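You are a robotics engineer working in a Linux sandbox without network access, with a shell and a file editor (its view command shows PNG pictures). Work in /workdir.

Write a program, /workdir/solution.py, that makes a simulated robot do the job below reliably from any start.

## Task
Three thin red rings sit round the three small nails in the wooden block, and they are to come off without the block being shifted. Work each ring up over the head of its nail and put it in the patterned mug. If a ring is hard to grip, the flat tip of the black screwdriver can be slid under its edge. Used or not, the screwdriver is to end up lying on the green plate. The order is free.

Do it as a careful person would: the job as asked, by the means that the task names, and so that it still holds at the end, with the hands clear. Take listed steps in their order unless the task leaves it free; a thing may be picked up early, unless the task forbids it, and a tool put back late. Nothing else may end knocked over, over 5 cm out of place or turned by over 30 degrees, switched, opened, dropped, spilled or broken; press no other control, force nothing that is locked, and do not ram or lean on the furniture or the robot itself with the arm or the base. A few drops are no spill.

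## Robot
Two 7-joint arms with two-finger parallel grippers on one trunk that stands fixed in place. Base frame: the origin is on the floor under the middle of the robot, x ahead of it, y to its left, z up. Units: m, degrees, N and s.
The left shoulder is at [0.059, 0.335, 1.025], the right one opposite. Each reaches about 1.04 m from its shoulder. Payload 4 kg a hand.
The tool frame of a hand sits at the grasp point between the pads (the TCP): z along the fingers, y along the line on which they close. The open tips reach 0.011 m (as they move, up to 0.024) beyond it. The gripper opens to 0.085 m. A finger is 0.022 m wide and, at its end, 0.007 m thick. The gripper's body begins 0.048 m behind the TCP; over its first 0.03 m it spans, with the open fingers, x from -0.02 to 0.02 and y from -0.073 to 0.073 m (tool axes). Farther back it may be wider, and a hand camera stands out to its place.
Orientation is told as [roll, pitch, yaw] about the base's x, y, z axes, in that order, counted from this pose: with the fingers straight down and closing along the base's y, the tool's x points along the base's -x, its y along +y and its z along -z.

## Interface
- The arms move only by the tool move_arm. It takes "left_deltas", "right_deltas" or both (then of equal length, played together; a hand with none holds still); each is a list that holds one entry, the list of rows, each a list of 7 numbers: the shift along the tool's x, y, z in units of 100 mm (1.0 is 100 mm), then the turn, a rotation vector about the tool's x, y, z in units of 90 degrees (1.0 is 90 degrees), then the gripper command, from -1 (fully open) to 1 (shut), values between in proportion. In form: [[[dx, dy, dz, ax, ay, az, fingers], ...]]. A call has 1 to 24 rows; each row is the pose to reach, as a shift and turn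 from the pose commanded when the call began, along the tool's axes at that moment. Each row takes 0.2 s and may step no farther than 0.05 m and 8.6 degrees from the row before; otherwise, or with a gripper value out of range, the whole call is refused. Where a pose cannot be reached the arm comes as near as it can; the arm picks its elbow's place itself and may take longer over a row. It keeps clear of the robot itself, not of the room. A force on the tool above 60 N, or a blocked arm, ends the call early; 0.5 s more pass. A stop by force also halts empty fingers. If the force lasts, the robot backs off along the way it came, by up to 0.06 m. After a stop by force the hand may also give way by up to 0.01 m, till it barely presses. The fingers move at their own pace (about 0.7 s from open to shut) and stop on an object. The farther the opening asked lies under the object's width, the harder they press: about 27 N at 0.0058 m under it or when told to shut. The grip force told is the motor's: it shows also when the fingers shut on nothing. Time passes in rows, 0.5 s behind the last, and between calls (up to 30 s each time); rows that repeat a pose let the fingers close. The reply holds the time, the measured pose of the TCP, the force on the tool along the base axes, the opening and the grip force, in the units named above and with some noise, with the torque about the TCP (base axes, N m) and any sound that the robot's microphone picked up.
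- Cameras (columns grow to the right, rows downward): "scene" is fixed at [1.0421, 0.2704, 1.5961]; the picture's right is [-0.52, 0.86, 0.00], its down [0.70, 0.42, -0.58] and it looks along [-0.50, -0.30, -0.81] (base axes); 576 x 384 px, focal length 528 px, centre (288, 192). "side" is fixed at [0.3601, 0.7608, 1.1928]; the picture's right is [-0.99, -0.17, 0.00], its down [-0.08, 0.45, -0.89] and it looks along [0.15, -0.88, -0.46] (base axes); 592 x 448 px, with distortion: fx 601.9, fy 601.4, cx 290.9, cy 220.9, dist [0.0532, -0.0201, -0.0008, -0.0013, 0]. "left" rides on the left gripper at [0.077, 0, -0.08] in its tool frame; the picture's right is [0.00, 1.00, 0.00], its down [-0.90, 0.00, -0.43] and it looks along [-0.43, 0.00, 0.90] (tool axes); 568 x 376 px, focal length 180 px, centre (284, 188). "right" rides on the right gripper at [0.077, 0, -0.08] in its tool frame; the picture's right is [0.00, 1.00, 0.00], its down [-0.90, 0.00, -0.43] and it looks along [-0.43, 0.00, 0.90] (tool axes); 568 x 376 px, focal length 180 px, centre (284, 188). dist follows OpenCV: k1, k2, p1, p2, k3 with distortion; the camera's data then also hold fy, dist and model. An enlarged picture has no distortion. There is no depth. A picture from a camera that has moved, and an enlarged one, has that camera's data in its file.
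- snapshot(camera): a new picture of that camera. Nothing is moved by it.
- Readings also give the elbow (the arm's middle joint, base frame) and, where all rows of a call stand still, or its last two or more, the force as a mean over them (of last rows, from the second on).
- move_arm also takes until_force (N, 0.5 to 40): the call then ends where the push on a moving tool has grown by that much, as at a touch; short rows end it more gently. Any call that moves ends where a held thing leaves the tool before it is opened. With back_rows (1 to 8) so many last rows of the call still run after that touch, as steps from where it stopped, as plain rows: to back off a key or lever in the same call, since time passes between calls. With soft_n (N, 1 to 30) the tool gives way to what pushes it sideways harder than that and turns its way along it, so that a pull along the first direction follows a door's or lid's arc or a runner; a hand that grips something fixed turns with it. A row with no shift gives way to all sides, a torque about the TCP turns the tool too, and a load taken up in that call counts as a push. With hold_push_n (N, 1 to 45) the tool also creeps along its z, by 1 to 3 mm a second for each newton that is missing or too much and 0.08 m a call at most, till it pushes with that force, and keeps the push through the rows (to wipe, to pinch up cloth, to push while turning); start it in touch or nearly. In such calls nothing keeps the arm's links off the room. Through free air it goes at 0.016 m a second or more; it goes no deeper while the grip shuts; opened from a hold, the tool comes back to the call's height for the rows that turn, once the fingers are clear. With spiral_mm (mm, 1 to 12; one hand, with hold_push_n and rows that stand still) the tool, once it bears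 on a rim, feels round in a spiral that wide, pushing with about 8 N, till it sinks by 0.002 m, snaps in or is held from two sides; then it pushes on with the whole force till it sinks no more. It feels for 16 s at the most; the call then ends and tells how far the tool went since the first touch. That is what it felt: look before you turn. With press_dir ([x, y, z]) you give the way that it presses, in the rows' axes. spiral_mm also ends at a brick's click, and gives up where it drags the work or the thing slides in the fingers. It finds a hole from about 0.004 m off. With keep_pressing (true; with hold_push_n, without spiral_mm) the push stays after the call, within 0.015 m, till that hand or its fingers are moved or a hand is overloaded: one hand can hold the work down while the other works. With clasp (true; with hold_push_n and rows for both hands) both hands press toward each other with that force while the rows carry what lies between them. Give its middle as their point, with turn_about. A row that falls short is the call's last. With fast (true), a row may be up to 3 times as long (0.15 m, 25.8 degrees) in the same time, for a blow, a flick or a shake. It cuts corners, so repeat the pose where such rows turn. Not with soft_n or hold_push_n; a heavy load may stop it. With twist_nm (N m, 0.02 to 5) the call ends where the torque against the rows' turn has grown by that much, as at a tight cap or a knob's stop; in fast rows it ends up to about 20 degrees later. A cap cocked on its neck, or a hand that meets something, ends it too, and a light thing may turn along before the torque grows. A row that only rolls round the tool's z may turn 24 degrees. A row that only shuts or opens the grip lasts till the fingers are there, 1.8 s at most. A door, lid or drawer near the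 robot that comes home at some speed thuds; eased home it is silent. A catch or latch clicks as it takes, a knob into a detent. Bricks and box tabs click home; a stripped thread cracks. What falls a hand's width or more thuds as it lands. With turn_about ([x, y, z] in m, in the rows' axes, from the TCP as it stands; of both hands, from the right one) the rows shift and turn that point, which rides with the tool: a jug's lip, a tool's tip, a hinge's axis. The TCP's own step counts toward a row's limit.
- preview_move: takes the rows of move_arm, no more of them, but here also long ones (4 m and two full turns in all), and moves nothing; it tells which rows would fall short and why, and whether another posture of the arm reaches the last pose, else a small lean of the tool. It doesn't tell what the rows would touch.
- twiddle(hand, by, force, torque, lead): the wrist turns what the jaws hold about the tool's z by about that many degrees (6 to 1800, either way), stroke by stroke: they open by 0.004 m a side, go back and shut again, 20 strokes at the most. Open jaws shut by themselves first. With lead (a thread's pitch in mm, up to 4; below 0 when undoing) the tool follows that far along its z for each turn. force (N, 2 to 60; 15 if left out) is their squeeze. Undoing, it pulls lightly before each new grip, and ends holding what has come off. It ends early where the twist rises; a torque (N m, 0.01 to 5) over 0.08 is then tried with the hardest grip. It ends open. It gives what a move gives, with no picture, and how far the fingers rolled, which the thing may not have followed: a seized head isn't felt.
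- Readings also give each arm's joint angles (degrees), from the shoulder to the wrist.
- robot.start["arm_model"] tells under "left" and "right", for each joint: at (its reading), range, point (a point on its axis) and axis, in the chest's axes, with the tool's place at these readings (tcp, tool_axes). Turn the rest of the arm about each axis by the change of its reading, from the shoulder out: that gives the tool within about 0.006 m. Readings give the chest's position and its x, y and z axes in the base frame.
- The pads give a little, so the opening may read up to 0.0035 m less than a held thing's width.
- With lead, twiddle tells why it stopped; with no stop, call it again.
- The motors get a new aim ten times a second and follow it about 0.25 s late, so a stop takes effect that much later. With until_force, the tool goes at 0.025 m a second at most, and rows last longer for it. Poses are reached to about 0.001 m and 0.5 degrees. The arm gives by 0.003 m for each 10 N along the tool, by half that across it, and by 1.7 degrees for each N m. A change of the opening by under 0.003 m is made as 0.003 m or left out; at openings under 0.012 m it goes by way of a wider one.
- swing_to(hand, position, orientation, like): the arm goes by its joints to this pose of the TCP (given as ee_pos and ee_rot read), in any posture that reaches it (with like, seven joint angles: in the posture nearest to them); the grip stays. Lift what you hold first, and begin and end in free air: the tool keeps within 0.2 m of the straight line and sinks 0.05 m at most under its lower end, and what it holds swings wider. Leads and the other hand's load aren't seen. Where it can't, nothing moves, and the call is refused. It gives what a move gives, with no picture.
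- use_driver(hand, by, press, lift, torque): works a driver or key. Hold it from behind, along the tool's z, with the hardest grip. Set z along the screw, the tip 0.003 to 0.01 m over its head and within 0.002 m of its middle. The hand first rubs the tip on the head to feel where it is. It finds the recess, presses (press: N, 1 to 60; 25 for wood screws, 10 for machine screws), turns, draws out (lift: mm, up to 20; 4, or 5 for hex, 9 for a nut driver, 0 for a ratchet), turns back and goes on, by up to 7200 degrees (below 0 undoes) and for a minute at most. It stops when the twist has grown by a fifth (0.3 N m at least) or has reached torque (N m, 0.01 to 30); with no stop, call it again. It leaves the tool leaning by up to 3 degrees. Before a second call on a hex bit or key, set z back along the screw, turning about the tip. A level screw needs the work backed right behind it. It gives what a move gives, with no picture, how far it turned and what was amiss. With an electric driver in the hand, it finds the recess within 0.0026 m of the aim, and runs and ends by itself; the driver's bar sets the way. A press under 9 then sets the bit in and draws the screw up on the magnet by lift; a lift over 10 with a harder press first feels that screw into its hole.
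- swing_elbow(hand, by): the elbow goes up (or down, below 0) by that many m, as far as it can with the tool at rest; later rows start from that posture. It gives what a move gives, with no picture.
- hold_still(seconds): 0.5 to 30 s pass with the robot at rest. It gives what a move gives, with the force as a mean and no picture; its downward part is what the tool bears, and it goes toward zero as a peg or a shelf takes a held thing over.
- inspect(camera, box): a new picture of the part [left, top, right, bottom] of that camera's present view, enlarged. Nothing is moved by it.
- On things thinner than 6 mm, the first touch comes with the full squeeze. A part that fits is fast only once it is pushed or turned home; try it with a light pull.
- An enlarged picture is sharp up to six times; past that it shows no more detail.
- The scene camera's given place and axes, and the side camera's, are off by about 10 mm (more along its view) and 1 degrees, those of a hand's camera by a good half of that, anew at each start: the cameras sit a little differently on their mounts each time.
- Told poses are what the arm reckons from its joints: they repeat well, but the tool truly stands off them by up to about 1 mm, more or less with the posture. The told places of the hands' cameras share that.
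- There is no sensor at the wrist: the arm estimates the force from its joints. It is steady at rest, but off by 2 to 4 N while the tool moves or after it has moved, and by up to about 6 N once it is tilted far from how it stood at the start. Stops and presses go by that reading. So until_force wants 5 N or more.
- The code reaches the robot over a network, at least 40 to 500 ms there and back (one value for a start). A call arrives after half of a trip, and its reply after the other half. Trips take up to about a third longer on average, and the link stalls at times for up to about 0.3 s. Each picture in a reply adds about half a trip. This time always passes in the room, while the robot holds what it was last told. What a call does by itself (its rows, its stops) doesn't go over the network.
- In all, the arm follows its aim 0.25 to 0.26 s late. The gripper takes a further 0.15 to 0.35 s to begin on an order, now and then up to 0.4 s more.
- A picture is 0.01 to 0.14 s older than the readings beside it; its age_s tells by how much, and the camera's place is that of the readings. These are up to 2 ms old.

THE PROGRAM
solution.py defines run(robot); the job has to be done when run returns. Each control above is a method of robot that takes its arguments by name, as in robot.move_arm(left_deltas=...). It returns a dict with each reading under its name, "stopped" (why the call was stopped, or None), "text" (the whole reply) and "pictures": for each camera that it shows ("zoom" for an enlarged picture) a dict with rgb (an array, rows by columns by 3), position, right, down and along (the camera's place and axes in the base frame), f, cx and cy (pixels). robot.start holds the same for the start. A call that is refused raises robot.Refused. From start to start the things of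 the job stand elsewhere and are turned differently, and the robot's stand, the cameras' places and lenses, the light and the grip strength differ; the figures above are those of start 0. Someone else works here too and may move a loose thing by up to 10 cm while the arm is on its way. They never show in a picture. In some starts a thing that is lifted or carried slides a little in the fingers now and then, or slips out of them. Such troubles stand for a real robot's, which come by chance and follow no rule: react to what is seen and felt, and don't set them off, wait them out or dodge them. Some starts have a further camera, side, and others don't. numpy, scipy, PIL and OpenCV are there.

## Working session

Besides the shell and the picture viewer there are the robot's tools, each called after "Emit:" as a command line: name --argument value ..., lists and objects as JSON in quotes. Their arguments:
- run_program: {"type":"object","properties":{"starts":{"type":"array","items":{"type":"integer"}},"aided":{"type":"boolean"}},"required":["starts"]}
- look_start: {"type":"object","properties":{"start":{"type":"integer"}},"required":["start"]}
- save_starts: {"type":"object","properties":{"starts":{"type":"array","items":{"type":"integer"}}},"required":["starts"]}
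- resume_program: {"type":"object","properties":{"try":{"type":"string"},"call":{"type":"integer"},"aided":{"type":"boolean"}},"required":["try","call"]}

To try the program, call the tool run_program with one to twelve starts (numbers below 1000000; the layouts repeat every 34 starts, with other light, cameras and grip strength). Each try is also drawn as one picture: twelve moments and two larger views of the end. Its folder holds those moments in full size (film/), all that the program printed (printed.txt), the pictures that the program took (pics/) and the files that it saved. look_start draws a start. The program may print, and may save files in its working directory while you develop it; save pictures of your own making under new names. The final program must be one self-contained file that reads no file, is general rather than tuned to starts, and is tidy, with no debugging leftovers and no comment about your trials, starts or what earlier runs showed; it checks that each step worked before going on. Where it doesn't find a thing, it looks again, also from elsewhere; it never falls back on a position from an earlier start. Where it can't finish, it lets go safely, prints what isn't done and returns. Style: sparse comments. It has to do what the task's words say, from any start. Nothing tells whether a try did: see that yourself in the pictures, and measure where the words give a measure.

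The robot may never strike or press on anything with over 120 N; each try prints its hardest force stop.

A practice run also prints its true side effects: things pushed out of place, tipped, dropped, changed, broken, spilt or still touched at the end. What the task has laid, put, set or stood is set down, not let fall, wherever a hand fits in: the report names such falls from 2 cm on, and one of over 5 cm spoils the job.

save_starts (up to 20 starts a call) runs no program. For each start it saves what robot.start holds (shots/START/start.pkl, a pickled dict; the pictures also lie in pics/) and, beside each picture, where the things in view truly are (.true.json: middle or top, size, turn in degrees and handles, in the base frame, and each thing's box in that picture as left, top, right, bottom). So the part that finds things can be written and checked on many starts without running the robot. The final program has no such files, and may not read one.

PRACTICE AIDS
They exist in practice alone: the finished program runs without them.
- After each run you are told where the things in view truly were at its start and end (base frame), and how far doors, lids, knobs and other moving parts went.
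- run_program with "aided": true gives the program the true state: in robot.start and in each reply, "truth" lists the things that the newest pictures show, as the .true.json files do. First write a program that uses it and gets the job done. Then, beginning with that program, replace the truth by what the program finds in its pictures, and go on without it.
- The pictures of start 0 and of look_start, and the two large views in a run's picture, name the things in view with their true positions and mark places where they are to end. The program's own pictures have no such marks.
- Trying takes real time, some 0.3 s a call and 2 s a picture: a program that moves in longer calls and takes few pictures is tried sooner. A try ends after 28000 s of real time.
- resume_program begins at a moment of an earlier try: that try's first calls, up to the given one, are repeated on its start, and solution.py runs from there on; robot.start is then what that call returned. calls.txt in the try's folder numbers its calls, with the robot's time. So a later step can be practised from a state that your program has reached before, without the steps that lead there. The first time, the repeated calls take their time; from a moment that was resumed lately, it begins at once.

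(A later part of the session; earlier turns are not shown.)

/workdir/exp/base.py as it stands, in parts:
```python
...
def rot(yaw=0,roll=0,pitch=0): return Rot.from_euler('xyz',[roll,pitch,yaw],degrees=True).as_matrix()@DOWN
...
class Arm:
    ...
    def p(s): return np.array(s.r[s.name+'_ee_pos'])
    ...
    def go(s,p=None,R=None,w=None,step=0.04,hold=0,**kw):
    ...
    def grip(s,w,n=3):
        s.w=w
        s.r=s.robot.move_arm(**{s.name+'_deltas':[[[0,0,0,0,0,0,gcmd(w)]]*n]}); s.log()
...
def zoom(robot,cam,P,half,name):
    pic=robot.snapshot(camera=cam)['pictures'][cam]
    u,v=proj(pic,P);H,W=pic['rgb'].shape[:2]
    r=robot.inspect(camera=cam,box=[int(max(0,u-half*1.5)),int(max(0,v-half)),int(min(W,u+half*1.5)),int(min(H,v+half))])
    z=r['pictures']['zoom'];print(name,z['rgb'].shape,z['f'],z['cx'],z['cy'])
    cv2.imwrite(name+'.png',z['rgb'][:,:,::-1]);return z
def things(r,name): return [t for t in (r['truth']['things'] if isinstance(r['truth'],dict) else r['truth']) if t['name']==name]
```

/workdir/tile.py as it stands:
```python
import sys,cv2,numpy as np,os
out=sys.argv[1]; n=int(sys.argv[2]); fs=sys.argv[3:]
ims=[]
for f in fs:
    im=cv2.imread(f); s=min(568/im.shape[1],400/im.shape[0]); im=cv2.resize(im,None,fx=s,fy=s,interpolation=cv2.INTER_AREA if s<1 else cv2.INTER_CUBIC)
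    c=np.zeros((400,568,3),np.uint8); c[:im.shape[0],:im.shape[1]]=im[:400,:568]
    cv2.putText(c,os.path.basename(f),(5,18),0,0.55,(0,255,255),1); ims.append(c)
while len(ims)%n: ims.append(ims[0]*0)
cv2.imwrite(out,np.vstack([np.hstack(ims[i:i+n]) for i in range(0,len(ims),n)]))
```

```bash
cd /workdir; head -45 runs/006_start0/printed.txt | cut -c1-150;  python3 tile.py v/a.png 3 runs/006_start0/z_sd{,2,3,4,5,6}.png
```

```text
2.0 left [0.5908, 0.2451, 0.809] [-0.1, 0.3, 0.3] F [-1.0, 0.9, 0.4] w 0.0256 0.0 None []
2.9 left [0.5905, 0.2454, 0.7738] [-0.1, 0.2, 0.1] F [-0.8, 0.3, 0.6] w 0.0256 0.1 None []
5.6 left [0.5899, 0.246, 0.7308] [-0.1, 0.2, -0.1] F [-0.7, 0.3, 1.0] w 0.0252 0.1 None []
7.1 left [0.5903, 0.2458, 0.7313] [-0.1, 0.1, -0.1] F [-0.7, 0.6, 0.2] w 0.0292 0.0 None []
8.1 left [0.5903, 0.2459, 0.7313] [-0.1, 0.1, -0.1] F [-0.9, 0.5, 0.3] w 0.0299 0.1 None []
13.8 left [0.5903, 0.2459, 0.7313] [-0.2, 0.2, -0.1] F [-0.7, 0.5, 0.1] w 0.0302 0.1 None []
19.6 left [0.5904, 0.2459, 0.7313] [-0.2, 0.2, -0.1] F [-0.7, 0.3, 0.3] w 0.0302 0.1 None []
21.1 left [0.5903, 0.2459, 0.7313] [-0.2, 0.2, -0.1] F [-0.5, 0.2, 0.4] w 0.0205 0.1 None []
23.2 left [0.5908, 0.2456, 0.7228] [-0.3, 0.2, -0.1] F [0.9, 0.2, 0.3] w 0.0205 0.1 stopped in row 7 (left hand): the force on the tool changed by as 
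25.1 left [0.5892, 0.244, 0.9393] [-0.2, 0.1, -0.1] F [-1.1, -0.1, -1.4] w 0.0205 0.1 None []
26.8 left [0.4198, 0.3197, 0.9999] [-0.1, 0.0, -0.2] F [0.0, -0.2, -0.5] w 0.0205 0.1 None []
30.8 right [0.735, -0.1845, 0.8198] [-0.2, -0.3, -135.2] F [-0.6, 1.3, -0.7] w 0.0 21.9 None []
32.1 right [0.7656, -0.1858, 0.7121] [-0.1, -0.1, -135.0] F [-0.4, 0.5, -0.5] w 0.0 22.2 None []
rad 0
36.9 right [0.7659, -0.1847, 0.6868] [0.0, 0.0, -135.0] F [-1.2, 1.5, 2.0] w 0.0 20.0 stopped in row 21 (right hand): the force on the tool changed by
37.7 right [0.7635, -0.1856, 0.7178] [-0.1, -0.1, -135.0] F [-1.1, 0.6, -1.3] w 0.0 21.6 None []
38.6 right [0.7303, -0.1494, 0.7136] [0.1, -0.1, -135.1] F [-0.1, 0.7, -0.4] w 0.0 21.8 None []
rad 0.05
43.7 right [0.7312, -0.1495, 0.687] [0.0, 0.0, -135.0] F [-0.4, 1.1, 1.1] w 0.0 17.0 stopped in row 23 (right hand): the force on the tool changed by 
44.5 right [0.7282, -0.1497, 0.7178] [-0.1, -0.1, -135.1] F [-0.5, 0.5, -0.6] w 0.0 22.2 None []
45.3 right [0.7234, -0.1428, 0.714] [0.0, 0.0, -135.0] F [-0.1, 0.7, -1.0] w 0.0 21.5 None []
rad 0.06
49.5 right [0.7234, -0.1423, 0.6913] [0.0, 0.0, -135.0] F [-0.7, 1.4, 1.4] w 0.0 21.4 stopped in row 18 (right hand): the force on the tool changed by
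50.4 right [0.7227, -0.1425, 0.7199] [0.0, 0.1, -135.1] F [-1.3, 0.7, 0.9] w 0.0 21.8 None []
51.1 right [0.7161, -0.1377, 0.7116] [0.0, 0.0, -135.0] F [-0.3, 0.3, -0.5] w 0.0 21.7 None []
rad 0.068
54.9 right [0.7171, -0.1368, 0.6945] [0.0, 0.0, -135.0] F [0.8, 1.2, 2.6] w 0.0 22.0 stopped in row 16 (right hand): the force on the tool changed by 
55.8 right [0.7172, -0.1365, 0.7202] [0.0, 0.1, -135.0] F [-0.5, 1.1, -0.3] w 0.0 22.1 None []
56.5 right [0.7107, -0.1316, 0.7122] [0.0, 0.0, -135.1] F [0.3, 0.3, 0.9] w 0.0 21.5 None []
rad 0.076
60.9 right [0.7113, -0.1306, 0.6897] [0.0, -0.1, -135.1] F [-0.1, 1.4, 2.0] w 0.0 21.7 stopped in row 19 (right hand): the force on the tool changed b
61.8 right [0.7113, -0.1325, 0.7197] [0.0, 0.0, -135.1] F [-1.6, 0.0, 0.4] w 0.0 21.5 None []
62.5 right [0.7017, -0.121, 0.7121] [0.1, 0.0, -135.0] F [-1.5, 0.8, 0.4] w 0.0 21.5 None []
rad 0.09
66.9 right [0.7014, -0.1208, 0.6904] [0.0, 0.0, -135.1] F [-1.6, 0.2, 3.8] w 0.0 18.4 stopped in row 19 (right hand): the force on the tool changed by
67.8 right [0.7008, -0.1215, 0.719] [0.0, 0.0, -135.0] F [-0.4, 0.8, -1.2] w 0.0 21.6 None []
68.7 right [0.6873, -0.1078, 0.7123] [0.0, 0.0, -135.0] F [-0.8, 0.6, 0.4] w 0.0 21.9 None []
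rad 0.11
73.1 right [0.6874, -0.1068, 0.6888] [0.0, 0.0, -135.1] F [0.4, 0.7, 3.1] w 0.0 21.9 stopped in row 19 (right hand): the force on the tool changed by 
74.0 right [0.6874, -0.1073, 0.7196] [0.0, 0.0, -135.1] F [-0.7, 0.5, 0.6] w 0.0 22.2 None []
75.6 right [0.5991, -0.1003, 0.8804] [0.2, 0.0, -99.7] F [-1.0, 3.0, -0.8] w 0.05 0.1 None []
77.4 right [0.5071, 0.0731, 0.8225] [0.2, -0.1, -127.4] F [0.5, 0.1, -0.4] w 0.05 0.1 None []
78.5 right [0.4402, -0.0145, 0.8243] [0.0, 0.2, -127.3] F [-0.9, 1.7, -0.5] w 0.05 0.2 None []
z_sd (376, 568, 3) 308.4 285.7 309.3
81.7 right [0.442, 0.0585, 0.8017] [-0.3, 0.2, -36.9] F [-0.9, 0.2, 0.1] w 0.05 0.1 None []
```

View /workdir/v/a.png

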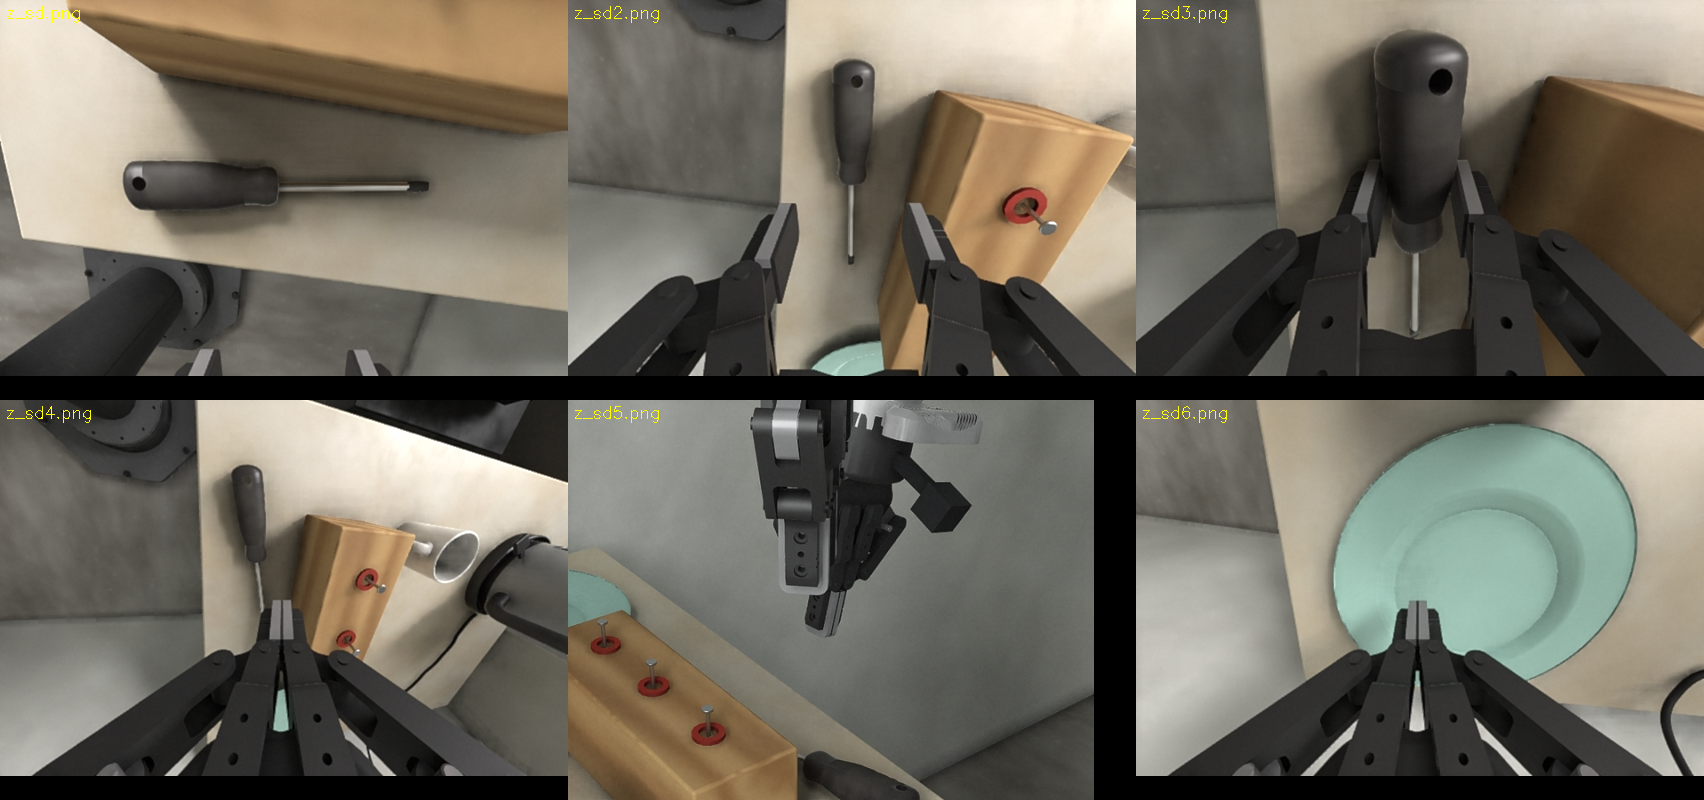

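```bash
cd /workdir; cat > t2.py <<'E'
import pickle,numpy as np,cv2
z=pickle.load(open('runs/006_start0/sd.pkl','rb'))
sd=np.array([0.476,0.033,0.673]);a=np.radians(-37);u=np.array([np.cos(a),np.sin(a),0]);n=np.array([-u[1],u[0],0])
S,T=np.meshgrid(np.arange(-0.13,0.13,0.00025),np.arange(-0.03,0.03,0.00025))
P=sd+S[...,None]*u+T[...,None]*n-z['position']
d=P@z['along'];U=z['cx']+z['f']*(P@z['right'])/d;V=z['cy']+z['f']*(P@z['down'])/d
im=cv2.remap(z['rgb'],U.astype('f4'),V.astype('f4'),cv2.INTER_CUBIC)[:,:,::-1].copy()
for k in range(-13,13): cv2.line(im,(520+k*40,0),(520+k*40,15),(0,0,255)); cv2.putText(im,str(k),(520+k*40,28),0,.4,(0,0,255))
for k in range(-3,3): cv2.line(im,(0,120+k*40),(15,120+k*40),(0,0,255))
cv2.imwrite('v/a.png',im)
E
python3 t2.py; cat runs/006_start0/calls.txt | sed -n 44,60p
```

```text
44 87.2 s move_arm
45 89.0 s move_arm
46 89.0 s snapshot
47 89.1 s inspect
48 91.4 s move_arm
49 91.5 s snapshot
50 91.6 s inspect
51 91.7 s snapshot
52 91.8 s inspect
53 96.2 s move_arm
54 98.0 s move_arm
55 98.0 s snapshot
56 98.1 s inspect
57 103.5 s move_arm
58 103.6 s snapshot
59 103.7 s inspect
60 105.7 s move_arm
```

View /workdir/v/a.png

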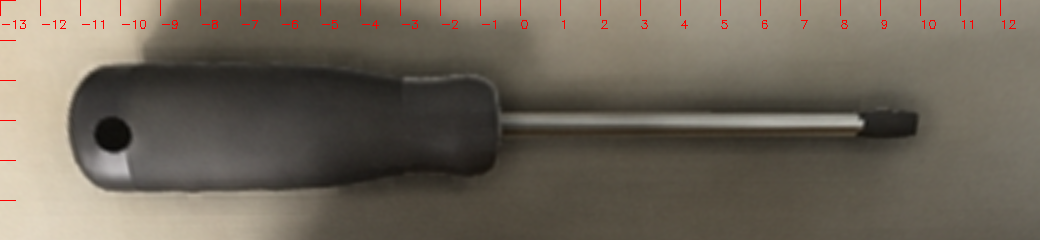

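```bash
cd /workdir; cat > exp/e3.py <<'E'
def sdinfo(robot):
    r=robot.snapshot(camera='right')
    t=things(r,'flat screwdriver'); print('   SD',t, things(r,'plate'))
    return t[0] if t else None
def run(robot):
    L=Arm(robot,'left');Rr=Arm(robot,'right')
    L.go([0.42,0.32,1.0])
    t=things(robot.start,'flat screwdriver')[0]
    for k,(roll,deep) in enumerate([(15,0.012),(0,0.012),(0,0.012)]):
        sd=np.array(t['centre']);yaw=t['yaw'];a=np.radians(yaw);u=np.array([np.cos(a),np.sin(a),0])
        g=sd-u*0.06
        if yaw>60: yaw-=180; u=-u
        R=Rot.from_rotvec(u*np.radians(roll)).as_matrix()@rot(yaw)
        Rr.go(g-R[:,2]*0.13,R,0.048)
        Rr.go(g-R[:,2]*0.05,R)
        Rr.go(g-R[:,2]*(0.023-deep+(0.003 if roll else 0)),R,step=0.003,until_force=5)
        Rr.grip(0.0,3)
        Rr.go(Rr.p+[0,0,0.04],step=0.01); sdinfo(robot)
        if k==0:
            Rr.go(Rr.p+[0,0,0.09],step=0.015); sdinfo(robot)
        pl=np.array(things(robot.start,'plate')[0]['centre'])
        u2=np.array([np.cos(np.radians(-70)),np.sin(np.radians(-70)),0])*(1 if t['yaw']<60 else -1)
        tgt=np.array([pl[0],pl[1],0.69])-u2*[0.048,0.03,0.06][k]
        Rr.go([tgt[0],tgt[1],Rr.p[2]],rot(-70),step=0.02)
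        Rr.go(tgt+[0,0,0.03],step=0.02); sdinfo(robot)
        zoom(robot,'scene',tgt,60,f'z_a{k}')
        Rr.go(tgt+[0,0,-0.005],step=0.0015,until_force=5); sdinfo(robot)
        Rr.grip(0.045)
        Rr.go(Rr.p+[0,0,0.12]); t=sdinfo(robot)
        zoom(robot,'scene',tgt,60,f'z_b{k}')
E
cat exp/base.py exp/e3.py > solution.py
```

```text
(no output)
```

Emit:
run_program --starts '[0,10]' --aided true

```text
start 0: the program ran to its end; ended at 63 s after 57 calls; force stops 0; side effects: none; picture: runs/007_start0/film.png
truly, at the start (base frame, m): hose washer middle [0.516, 0.134, 0.749], turned -135.0 degrees; mug middle [0.578, 0.236, 0.698], turned -143.0 degrees; hose washer middle [0.573, 0.078, 0.749], turned -135.0 degrees; hose washer middle [0.629, 0.021, 0.749], turned -90.0 degrees; flat screwdriver middle [0.476, 0.033, 0.673], turned -37.0 degrees; plate middle [0.765, -0.185, 0.669], turned 171.0 degrees; first nail middle [0.516, 0.134, 0.761], slid to 0.0 (shut 0.0, open 0.022); third nail middle [0.629, 0.021, 0.761], slid to 0.0 (shut 0.0, open 0.022); second nail middle [0.573, 0.078, 0.761], slid to 0.0 (shut 0.0, open 0.022); blocking with nails middle [0.573, 0.078, 0.702], turned -135.0 degrees; kettle lid middle [0.834, 0.416, 0.873], turned to -0.0 degrees (shut 0.0, open 82.0); kettle switch middle [0.724, 0.41, 0.696], turned to 0.0 degrees (shut 0.0, open 14.0)
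truly, at the end (base frame, m): hose washer middle [0.516, 0.135, 0.749], turned -135.0 degrees; mug middle [0.578, 0.236, 0.698], turned -143.0 degrees; hose washer middle [0.572, 0.079, 0.749], turned -135.0 degrees; hose washer middle [0.629, 0.023, 0.749], turned -90.0 degrees; flat screwdriver middle [0.765, -0.186, 0.688], turned -70.0 degrees; plate middle [0.765, -0.185, 0.669], turned 173.0 degrees; third nail middle [0.629, 0.022, 0.761], slid to 0.0 (shut 0.0, open 0.022); second nail middle [0.573, 0.078, 0.761], slid to 0.0 (shut 0.0, open 0.022); blocking with nails middle [0.573, 0.078, 0.702], turned -135.0 degrees; kettle cord middle [1.009, 0.035, 0.787]; first nail middle [0.516, 0.135, 0.761], slid to 0.0 (shut 0.0, open 0.022); plywood board middle [0.799, 0.163, 0.649], turned -135.0 degrees; kettle switch middle [0.724, 0.41, 0.696], turned to 0.0 degrees (shut 0.0, open 14.0); kettle lid middle [0.834, 0.416, 0.873], turned to -0.0 degrees (shut 0.0, open 82.0)
truly, parts that move: first nail slides from 0 (shut) to 22 (open) mm: 0 at the start, 0 to 0 on the way, 0 at the end; third nail slides from 0 (shut) to 22 (open) mm: 0 at the start, 0 to 0 on the way, 0 at the end; second nail slides from 0 (shut) to 22 (open) mm: 0 at the start, 0 to 0 on the way, 0 at the end; kettle lid turns from 0 (shut) to 82 (open) degrees: -0 at the start, -0 to -0 on the way, -0 at the end; kettle switch turns from 0 (shut) to 14 (open) degrees: 0 at the start, 0 to 0 on the way, 0 at the end
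0.1564, 0.8144] [0.0, 0.1, -69.8] F [-0.7, 0.3, 0.4] w 0.0482 0.2 None []
47.0 right [0.7542, -0.1577, 0.7347] [-0.1, -0.3, -70.3] F [-0.2, 0.6, -0.4] w 0.0482 0.0 None []
50.3 right [0.7543, -0.1559, 0.6959] [-0.2, -0.3, -69.8] F [-0.9, 0.5, 0.7] w 0.0482 0.2 None []
51.9 right [0.7546, -0.1558, 0.6967] [-0.2, 0.0, -69.8] F [-1.0, 1.0, -0.4] w 0.0324 26.4 None []
53.5 right [0.7544, -0.1567, 0.7367] [0.0, -0.1, -69.8] F [-0.9, 0.4, -1.7] w 0.0324 26.9 None []
   SD [{'name': 'flat screwdriver', 'centre': [0.775, -0.214, 0.726], 'size': [0.214, 0.034, 0.031], 'yaw': -70.0, 'tilt': 8, 'foot_top_z': [0.7, 0.751], 'handles': [[0.755, -0.157, 0.721]]}] [{'name': 'plate', 'centre': [0.765, -0.186, 0.669], 'size': [0.23, 0.23, 0.022], 'yaw': 172.0, 'tilt': 0, 'foot_top_z': [0.658, 0.68]}]
54.5 right [0.7444, -0.1285, 0.737] [-0.1, 0.0, -70.3] F [0.2, 0.6, -1.2] w 0.0324 27.1 None []
55.5 right [0.745, -0.1283, 0.72] [-0.1, 0.0, -70.3] F [-0.3, 1.5, -1.5] w 0.0324 26.8 None []
   SD [{'name': 'flat screwdriver', 'centre': [0.765, -0.186, 0.708], 'size': [0.214, 0.034, 0.031], 'yaw': -71.0, 'tilt': 8, 'foot_top_z': [0.683, 0.733], 'handles': [[0.745, -0.129, 0.704]]}] [{'name': 'plate', 'centre': [0.765, -0.186, 0.669], 'size': [0.23, 0.23, 0.022], 'yaw': 172.0, 'tilt': 0, 'foot_top_z': [0.658, 0.68]}]
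z_a2 (384, 576, 3) 1688.1 604.8 -64.0
59.4 right [0.7451, -0.1282, 0.7025] [-0.1, 0.1, -70.3] F [-1.1, 0.8, 1.0] w 0.0324 27.0 stopped in row 15 (right hand): the force on the tool changed by as much as was asked; the commanded pose now lies on the row's line, as far along as the tool got []
   SD [{'name': 'flat screwdriver', 'centre': [0.765, -0.186, 0.691], 'size': [0.214, 0.034, 0.031], 'yaw': -70.0, 'tilt': 8, 'foot_top_z': [0.667, 0.714], 'handles': [[0.745, -0.129, 0.687]]}] [{'name': 'plate', 'centre': [0.765, -0.185, 0.671], 'size': [0.23, 0.23, 0.022], 'yaw': 172.0, 'tilt': 2, 'foot_top_z': [0.654, 0.689]}]
61.1 right [0.7441, -0.1287, 0.7024] [-0.1, 0.1, -70.3] F [-0.1, 1.0, 0.8] w 0.0446 0.0 None []
62.3 right [0.7439, -0.1284, 0.8216] [0.0, 0.1, -70.3] F [-0.3, 0.8, 0.1] w 0.0446 0.1 None []
   SD [{'name': 'flat screwdriver', 'centre': [0.765, -0.186, 0.688], 'size': [0.214, 0.034, 0.031], 'yaw': -70.0, 'tilt': 8, 'foot_top_z': [0.669, 0.707], 'handles': [[0.744, -0.13, 0.686]]}] [{'name': 'plate', 'centre': [0.765, -0.185, 0.669], 'size': [0.23, 0.23, 0.022], 'yaw': 173.0, 'tilt': 0, 'foot_top_z': [0.658, 0.68]}]
z_b2 (384, 576, 3) 1688.1 604.8 -64.0

start 10: the program ran to its end; ended at 84 s after 57 calls; force stops 0; side effects: none; picture: runs/007_start10/film.png
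truly, at the start (base frame, m): hose washer middle [0.481, 0.099, 0.749], turned -135.0 degrees; mug middle [0.507, 0.262, 0.698], turned -177.0 degrees; hose washer middle [0.537, 0.043, 0.749], turned -135.0 degrees; hose washer middle [0.594, -0.014, 0.749], turned -90.0 degrees; flat screwdriver middle [0.484, -0.098, 0.673], turned 139.0 degrees; plate middle [0.718, -0.263, 0.669], turned 45.0 degrees; first nail middle [0.481, 0.099, 0.761], slid to 0.0 (shut 0.0, open 0.022); third nail middle [0.594, -0.014, 0.761], slid to 0.0 (shut 0.0, open 0.022); second nail middle [0.537, 0.043, 0.761], slid to 0.0 (shut 0.0, open 0.022); kettle lid middle [0.799, 0.381, 0.873], turned to -0.0 degrees (shut 0.0, open 82.0); blocking with nails middle [0.537, 0.043, 0.702], turned -135.0 degrees; kettle switch middle [0.689, 0.375, 0.696], turned to 0.0 degrees (shut 0.0, open 14.0)
truly, at the end (base frame, m): hose washer middle [0.481, 0.099, 0.749], turned -135.0 degrees; mug middle [0.507, 0.262, 0.698], turned -177.0 degrees; hose washer middle [0.537, 0.043, 0.749], turned -135.0 degrees; hose washer middle [0.594, -0.014, 0.749], turned -90.0 degrees; flat screwdriver middle [0.718, -0.262, 0.688], turned 109.0 degrees; plate middle [0.719, -0.263, 0.669], turned 45.0 degrees; first nail middle [0.481, 0.099, 0.761], slid to 0.0 (shut 0.0, open 0.022); third nail middle [0.594, -0.014, 0.761], slid to 0.0 (shut 0.0, open 0.022); second nail middle [0.537, 0.043, 0.761], slid to 0.0 (shut 0.0, open 0.022); kettle cord middle [0.974, 0.0, 0.787]; kettle lid middle [0.798, 0.381, 0.873], turned to -0.0 degrees (shut 0.0, open 82.0); kettle switch middle [0.689, 0.375, 0.696], turned to 0.0 degrees (shut 0.0, open 14.0); blocking with nails middle [0.537, 0.043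, 0.702], turned -135.0 degrees; microwave time dial middle [0.28, 0.459, 0.597], turned to -0.0 degrees (shut 0.0, open 330.0)
truly, parts that move: first nail slides from 0 (shut) to 22 (open) mm: 0 at the start, 0 to 0 on the way, 0 at the end; third nail slides from 0 (shut) to 22 (open) mm: 0 at the start, 0 to 0 on the way, 0 at the end; second nail slides from 0 (shut) to 22 (open) mm: 0 at the start, 0 to 0 on the way, 0 at the end; kettle lid turns from 0 (shut) to 82 (open) degrees: -0 at the start, -0 to -0 on the way, -0 at the end; kettle switch turns from 0 (shut) to 14 (open) degrees: 0 at the start, 0 to 0 on the way, 0 at the end; microwave time dial turns from 0 (shut) to 330 (open) degrees: -0 at the start, -0 to -0 on the way, -0 at the end
2893, 0.8147] [0.0, -0.1, -69.0] F [0.0, -0.4, -2.2] w 0.0479 0.1 None []
62.5 right [0.7297, -0.2902, 0.7357] [0.0, -0.1, -69.0] F [0.0, 0.0, -0.4] w 0.0479 0.1 None []
66.1 right [0.729, -0.2903, 0.6958] [0.0, -0.1, -69.0] F [-0.4, 0.4, -0.4] w 0.0479 0.0 None []
68.0 right [0.729, -0.2902, 0.6959] [0.0, 0.0, -69.0] F [-0.8, 0.5, -0.6] w 0.0324 27.8 None []
69.8 right [0.7291, -0.2899, 0.7359] [0.0, -0.1, -69.0] F [-0.4, 1.4, -3.2] w 0.0324 27.7 None []
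   SD [{'name': 'flat screwdriver', 'centre': [0.707, -0.234, 0.724], 'size': [0.214, 0.034, 0.031], 'yaw': 111.0, 'tilt': 15, 'foot_top_z': [0.696, 0.752], 'handles': [[0.729, -0.29, 0.719]]}] [{'name': 'plate', 'centre': [0.719, -0.263, 0.669], 'size': [0.23, 0.23, 0.022], 'yaw': 45.0, 'tilt': 0, 'foot_top_z': [0.658, 0.68]}]
71.6 right [0.7377, -0.3196, 0.7349] [-0.4, 0.2, -70.1] F [-0.7, -0.8, -2.4] w 0.0324 28.0 None []
72.8 right [0.7394, -0.3193, 0.7207] [-0.3, 0.2, -70.1] F [-1.4, -0.2, -2.7] w 0.0324 28.2 None []
   SD [{'name': 'flat screwdriver', 'centre': [0.719, -0.263, 0.71], 'size': [0.214, 0.034, 0.031], 'yaw': 110.0, 'tilt': 16, 'foot_top_z': [0.681, 0.738], 'handles': [[0.739, -0.319, 0.704]]}] [{'name': 'plate', 'centre': [0.719, -0.263, 0.669], 'size': [0.23, 0.23, 0.022], 'yaw': 45.0, 'tilt': 0, 'foot_top_z': [0.658, 0.68]}]
z_a2 (384, 576, 3) 1688.1 921.6 64.0
78.3 right [0.739, -0.3197, 0.7034] [-0.3, 0.0, -70.1] F [0.2, -0.3, -0.2] w 0.0324 27.8 stopped in row 15 (right hand): the force on the tool changed by as much as was asked; the commanded pose now lies on the row's line, as far along as the tool got []
   SD [{'name': 'flat screwdriver', 'centre': [0.719, -0.263, 0.692], 'size': [0.214, 0.034, 0.031], 'yaw': 110.0, 'tilt': 15, 'foot_top_z': [0.665, 0.719], 'handles': [[0.739, -0.32, 0.687]]}] [{'name': 'plate', 'centre': [0.719, -0.263, 0.672], 'size': [0.23, 0.23, 0.022], 'yaw': 45.0, 'tilt': 3, 'foot_top_z': [0.653, 0.691]}]
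80.7 right [0.739, -0.3197, 0.7033] [-0.3, 0.1, -70.1] F [0.0, 0.1, -1.1] w 0.0446 0.1 None []
82.2 right [0.7383, -0.3198, 0.8226] [-0.2, 0.1, -70.1] F [1.3, -0.3, -2.6] w 0.0446 0.1 None []
   SD [{'name': 'flat screwdriver', 'centre': [0.718, -0.262, 0.688], 'size': [0.214, 0.034, 0.031], 'yaw': 109.0, 'tilt': 9, 'foot_top_z': [0.668, 0.707], 'handles': [[0.737, -0.319, 0.686]]}] [{'name': 'plate', 'centre': [0.719, -0.263, 0.669], 'size': [0.23, 0.23, 0.022], 'yaw': 45.0, 'tilt': 0, 'foot_top_z': [0.658, 0.68]}]
z_b2 (384, 576, 3) 1688.1 921.6 64.0
```

```bash
cd /workdir; for s in 0 10; do sed -e "s/'name': 'flat screwdriver', //; s/'size': \[0.214, 0.034, 0.031\], //; s/'name': 'plate', //; s/'size': \[0.23, 0.23, 0.022\], //; s/'foot_top_z': [^]]*]//g; s/: the force on.*//" runs/007_start$s/printed.txt | grep -v "^z_" | head -36 | cut -c1-190; done;  python3 tile.py v/a.png 3 runs/007_start0/z_b*.png
```

```text
1.0 left [0.4199, 0.3197, 1.0001] [-0.1, -0.1, 0.2] F [1.9, -0.4, 0.9] w 0.0853 0.0 None []
3.2 right [0.4072, 0.0417, 0.798] [15.0, -0.1, -37.3] F [-2.3, -0.3, -0.4] w 0.0482 0.1 None []
4.1 right [0.4215, 0.0602, 0.7218] [14.8, 0.0, -36.7] F [-1.3, 0.3, 0.6] w 0.0482 0.1 None []
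7.3 right [0.4249, 0.0658, 0.6861] [15.2, -0.1, -37.2] F [-0.9, -0.5, 0.1] w 0.0479 0.1 None []
8.9 right [0.4251, 0.0659, 0.6865] [15.3, -0.1, -37.2] F [0.0, 0.1, 0.0] w 0.0338 26.5 None []
10.4 right [0.4254, 0.0655, 0.7266] [15.2, -0.1, -37.3] F [-0.6, 0.4, -2.3] w 0.0338 26.4 None []
   SD [{'centre': [0.477, 0.033, 0.713], 'yaw': -35.0, 'tilt': 0, , 'handles': [[0.427, 0.068, 0.713]]}] [{'centre': [0.765, -0.185, 0.669], 'yaw': 171.0, 'tilt': 0, }]
12.3 right [0.4257, 0.0651, 0.8165] [15.2, 0.0, -37.3] F [-2.6, 0.5, -1.5] w 0.0338 26.6 None []
   SD [{'centre': [0.477, 0.033, 0.803], 'yaw': -35.0, 'tilt': 0, , 'handles': [[0.428, 0.068, 0.802]]}] [{'centre': [0.765, -0.185, 0.669], 'yaw': 171.0, 'tilt': 0, }]
17.1 right [0.7499, -0.1381, 0.8157] [0.2, 0.2, -69.9] F [-0.7, 0.7, -0.3] w 0.0338 26.5 None []
18.8 right [0.7483, -0.1408, 0.7199] [0.2, 0.2, -69.9] F [0.3, 0.6, -1.4] w 0.0338 26.7 None []
   SD [{'centre': [0.771, -0.197, 0.705], 'yaw': -68.0, 'tilt': 18, , 'handles': [[0.748, -0.141, 0.706]]}] [{'centre': [0.765, -0.185, 0.669], 'yaw': 171.0, 'tilt': 0, }]
22.9 right [0.7483, -0.1389, 0.7017] [0.2, -0.2, -69.9] F [-1.1, 1.2, 0.9] w 0.0338 27.1 stopped in row 15 (right hand)
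   SD [{'centre': [0.771, -0.195, 0.689], 'yaw': -68.0, 'tilt': 19, , 'handles': [[0.748, -0.139, 0.688]]}] [{'centre': [0.765, -0.185, 0.669], 'yaw': 171.0, 'tilt': 0, }]
24.5 right [0.7479, -0.1399, 0.7012] [0.1, 0.3, -70.0] F [-0.6, 0.0, 0.3] w 0.0446 0.0 None []
25.7 right [0.7482, -0.139, 0.821] [0.2, 0.3, -69.9] F [0.0, 0.5, -0.4] w 0.0446 0.1 None []
   SD [{'centre': [0.767, -0.198, 0.687], 'yaw': -68.0, 'tilt': 10, , 'handles': [[0.744, -0.142, 0.685]]}] [{'centre': [0.765, -0.186, 0.669], 'yaw': 171.0, 'tilt': 0, }]
27.3 right [0.744, -0.1427, 0.8172] [-0.3, -0.3, -68.0] F [0.0, 0.6, -0.3] w 0.0475 0.1 None []
28.6 right [0.7447, -0.1422, 0.7364] [-0.1, -0.2, -68.0] F [-1.2, 0.4, -0.8] w 0.0475 0.0 None []
31.8 right [0.7449, -0.1422, 0.6983] [-0.2, 0.3, -68.1] F [-0.5, 0.0, 1.6] w 0.0475 0.0 None []
33.3 right [0.7453, -0.1423, 0.6994] [0.3, 0.3, -68.1] F [-0.4, 0.1, 1.0] w 0.032 27.0 None []
34.9 right [0.745, -0.1422, 0.7394] [0.3, 0.4, -68.0] F [-0.5, 0.3, -0.9] w 0.032 26.5 None []
   SD [{'centre': [0.767, -0.198, 0.727], 'yaw': -68.0, 'tilt': 10, , 'handles': [[0.745, -0.142, 0.725]]}] [{'centre': [0.765, -0.186, 0.669], 'yaw': 171.0, 'tilt': 0, }]
35.8 right [0.7542, -0.1563, 0.7386] [-0.1, 0.0, -69.9] F [-1.0, 0.3, -0.5] w 0.032 26.8 None []
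36.5 right [0.756, -0.1573, 0.7217] [0.1, -0.1, -69.9] F [-0.4, 1.4, 0.7] w 0.032 26.7 None []
   SD [{'centre': [0.776, -0.214, 0.71], 'yaw': -70.0, 'tilt': 10, , 'handles': [[0.755, -0.158, 0.707]]}] [{'centre': [0.765, -0.186, 0.669], 'yaw': 171.0, 'tilt': 0, }]
41.5 right [0.7549, -0.157, 0.6952] [0.0, -0.4, -69.9] F [0.1, 0.7, 0.7] w 0.032 27.3 stopped in row 20 (right hand)
   SD [{'centre': [0.775, -0.213, 0.686], 'yaw': -70.0, 'tilt': 11, , 'handles': [[0.755, -0.157, 0.681]]}] [{'centre': [0.765, -0.186, 0.669], 'yaw': 171.0, 'tilt': 0, }]
43.1 right [0.755, -0.1571, 0.6953] [0.0, 0.1, -69.9] F [0.3, 0.4, 0.6] w 0.0454 0.1 None []
44.3 right [0.7547, -0.1566, 0.8153] [0.0, 0.1, -69.8] F [-0.4, -0.1, -1.0] w 0.0454 0.1 None []
   SD [{'centre': [0.775, -0.213, 0.685], 'yaw': -70.0, 'tilt': 8, , 'handles': [[0.755, -0.157, 0.68]]}] [{'centre': [0.765, -0.186, 0.669], 'yaw': 171.0, 'tilt': 0, }]
45.9 right [0.7547, -0.1564, 0.8144] [0.0, 0.1, -69.8] F [-0.7, 0.3, 0.4] w 0.0482 0.2 None []
47.0 right [0.7542, -0.1577, 0.7347] [-0.1, -0.3, -70.3] F [-0.2, 0.6, -0.4] w 0.0482 0.0 None []
50.3 right [0.7543, -0.1559, 0.6959] [-0.2, -0.3, -69.8] F [-0.9, 0.5, 0.7] w 0.0482 0.2 None []
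51.9 right [0.7546, -0.1558, 0.6967] [-0.2, 0.0, -69.8] F [-1.0, 1.0, -0.4] w 0.0324 26.4 None []
53.5 right [0.7544, -0.1567, 0.7367] [0.0, -0.1, -69.8] F [-0.9, 0.4, -1.7] w 0.0324 26.9 None []
1.3 left [0.4199, 0.32, 1.0003] [-0.1, -0.1, 0.0] F [0.4, 1.6, -0.1] w 0.0853 0.1 None []
3.6 right [0.5073, -0.1627, 0.7996] [14.9, 0.3, -40.9] F [-1.4, 1.1, -0.5] w 0.0482 0.1 None []
5.0 right [0.522, -0.1473, 0.7201] [15.1, -0.1, -40.8] F [-1.3, -0.9, -0.2] w 0.0482 0.1 None []
8.3 right [0.5263, -0.1395, 0.687] [15.1, -0.1, -41.3] F [-0.6, -0.1, -0.3] w 0.0482 0.0 None []
10.3 right [0.5263, -0.1397, 0.6874] [15.1, -0.2, -41.3] F [-1.4, -0.3, 2.7] w 0.0328 27.7 None []
12.2 right [0.5261, -0.1402, 0.727] [15.1, -0.2, -41.3] F [-0.6, -0.1, -3.2] w 0.0324 28.2 None []
   SD [{'centre': [0.484, -0.099, 0.713], 'yaw': 139.0, 'tilt': 0, , 'handles': [[0.529, -0.138, 0.712]]}] [{'centre': [0.718, -0.263, 0.669], 'yaw': 45.0, 'tilt': 0, }]
14.8 right [0.5258, -0.1407, 0.8172] [15.1, -0.2, -41.4] F [-1.7, 0.1, -1.4] w 0.0324 28.0 None []
   SD [{'centre': [0.484, -0.099, 0.804], 'yaw': 139.0, 'tilt': 0, , 'handles': [[0.529, -0.138, 0.803]]}] [{'centre': [0.718, -0.263, 0.669], 'yaw': 45.0, 'tilt': 0, }]
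19.1 right [0.7344, -0.3066, 0.8168] [0.1, -0.1, -69.8] F [-0.5, -0.7, -1.5] w 0.0324 28.0 None []
21.1 right [0.7353, -0.3085, 0.7198] [0.1, 0.0, -69.7] F [-0.4, 0.2, -2.4] w 0.0324 27.1 None []
   SD [{'centre': [0.714, -0.253, 0.706], 'yaw': 110.0, 'tilt': 15, , 'handles': [[0.735, -0.31, 0.705]]}] [{'centre': [0.718, -0.263, 0.669], 'yaw': 45.0, 'tilt': 0, }]
26.8 right [0.7345, -0.3084, 0.7] [0.1, 0.2, -69.8] F [0.0, -0.2, 0.6] w 0.0324 27.9 stopped in row 16 (right hand)
   SD [{'centre': [0.714, -0.253, 0.687], 'yaw': 110.0, 'tilt': 15, , 'handles': [[0.735, -0.31, 0.685]]}] [{'centre': [0.719, -0.262, 0.669], 'yaw': 46.0, 'tilt': 0, }]
29.2 right [0.7345, -0.3084, 0.7] [0.1, 0.2, -69.8] F [-0.5, 0.2, 0.1] w 0.0457 0.0 None []
30.6 right [0.7341, -0.3081, 0.8196] [0.0, -0.1, -69.8] F [0.5, 0.0, -2.2] w 0.0457 0.1 None []
   SD [{'centre': [0.714, -0.253, 0.687], 'yaw': 110.0, 'tilt': 13, , 'handles': [[0.735, -0.31, 0.685]]}] [{'centre': [0.719, -0.262, 0.669], 'yaw': 46.0, 'tilt': 0, }]
33.8 right [0.7351, -0.3089, 0.817] [-0.1, -0.1, -70.3] F [0.8, 0.7, -1.1] w 0.0482 0.1 None []
36.0 right [0.734, -0.3091, 0.7371] [0.1, 0.2, -69.7] F [0.1, 0.2, -2.1] w 0.0482 0.1 None []
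40.4 right [0.7354, -0.3095, 0.6985] [0.1, 0.2, -70.2] F [0.7, -0.7, 0.4] w 0.049 0.1 None []
42.5 right [0.7344, -0.3099, 0.6987] [0.1, 0.2, -70.2] F [1.2, 0.0, -0.4] w 0.032 27.6 None []
44.3 right [0.7343, -0.3093, 0.7391] [0.1, 0.1, -70.2] F [0.5, 0.2, -3.7] w 0.032 27.2 None []
   SD [{'centre': [0.713, -0.253, 0.727], 'yaw': 110.0, 'tilt': 12, , 'handles': [[0.734, -0.309, 0.725]]}] [{'centre': [0.719, -0.262, 0.669], 'yaw': 46.0, 'tilt': 0, }]
46.1 right [0.7284, -0.2924, 0.7377] [-0.3, -0.1, -69.8] F [-0.4, 0.5, -2.9] w 0.032 27.6 None []
47.3 right [0.7289, -0.2906, 0.7213] [-0.2, -0.2, -69.8] F [-0.4, -1.0, -2.3] w 0.032 27.6 None []
   SD [{'centre': [0.707, -0.234, 0.709], 'yaw': 111.0, 'tilt': 12, , 'handles': [[0.729, -0.291, 0.707]]}] [{'centre': [0.719, -0.262, 0.669], 'yaw': 46.0, 'tilt': 0, }]
54.3 right [0.7283, -0.2908, 0.6935] [-0.2, 0.4, -69.8] F [0.4, 0.6, -0.4] w 0.032 27.2 stopped in row 22 (right hand)
   SD [{'centre': [0.707, -0.235, 0.685], 'yaw': 111.0, 'tilt': 12, , 'handles': [[0.728, -0.291, 0.68]]}] [{'centre': [0.719, -0.263, 0.669], 'yaw': 45.0, 'tilt': 0, }]
56.6 right [0.7283, -0.2907, 0.6935] [0.0, 0.0, -69.8] F [-0.3, 0.2, -1.3] w 0.0454 0.1 None []
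58.1 right [0.7278, -0.2909, 0.813] [0.0, 0.0, -69.9] F [-1.2, -0.3, -2.7] w 0.0454 0.1 None []
   SD [{'centre': [0.708, -0.234, 0.685], 'yaw': 111.0, 'tilt': 15, , 'handles': [[0.729, -0.29, 0.679]]}] [{'centre': [0.719, -0.263, 0.669], 'yaw': 45.0, 'tilt': 0, }]
61.3 right [0.7302, -0.2893, 0.8147] [0.0, -0.1, -69.0] F [0.0, -0.4, -2.2] w 0.0479 0.1 None []
62.5 right [0.7297, -0.2902, 0.7357] [0.0, -0.1, -69.0] F [0.0, 0.0, -0.4] w 0.0479 0.1 None []
66.1 right [0.729, -0.2903, 0.6958] [0.0, -0.1, -69.0] F [-0.4, 0.4, -0.4] w 0.0479 0.0 None []
68.0 right [0.729, -0.2902, 0.6959] [0.0, 0.0, -69.0] F [-0.8, 0.5, -0.6] w 0.0324 27.8 None []
69.8 right [0.7291, -0.2899, 0.7359] [0.0, -0.1, -69.0] F [-0.4, 1.4, -3.2] w 0.0324 27.7 None []
```

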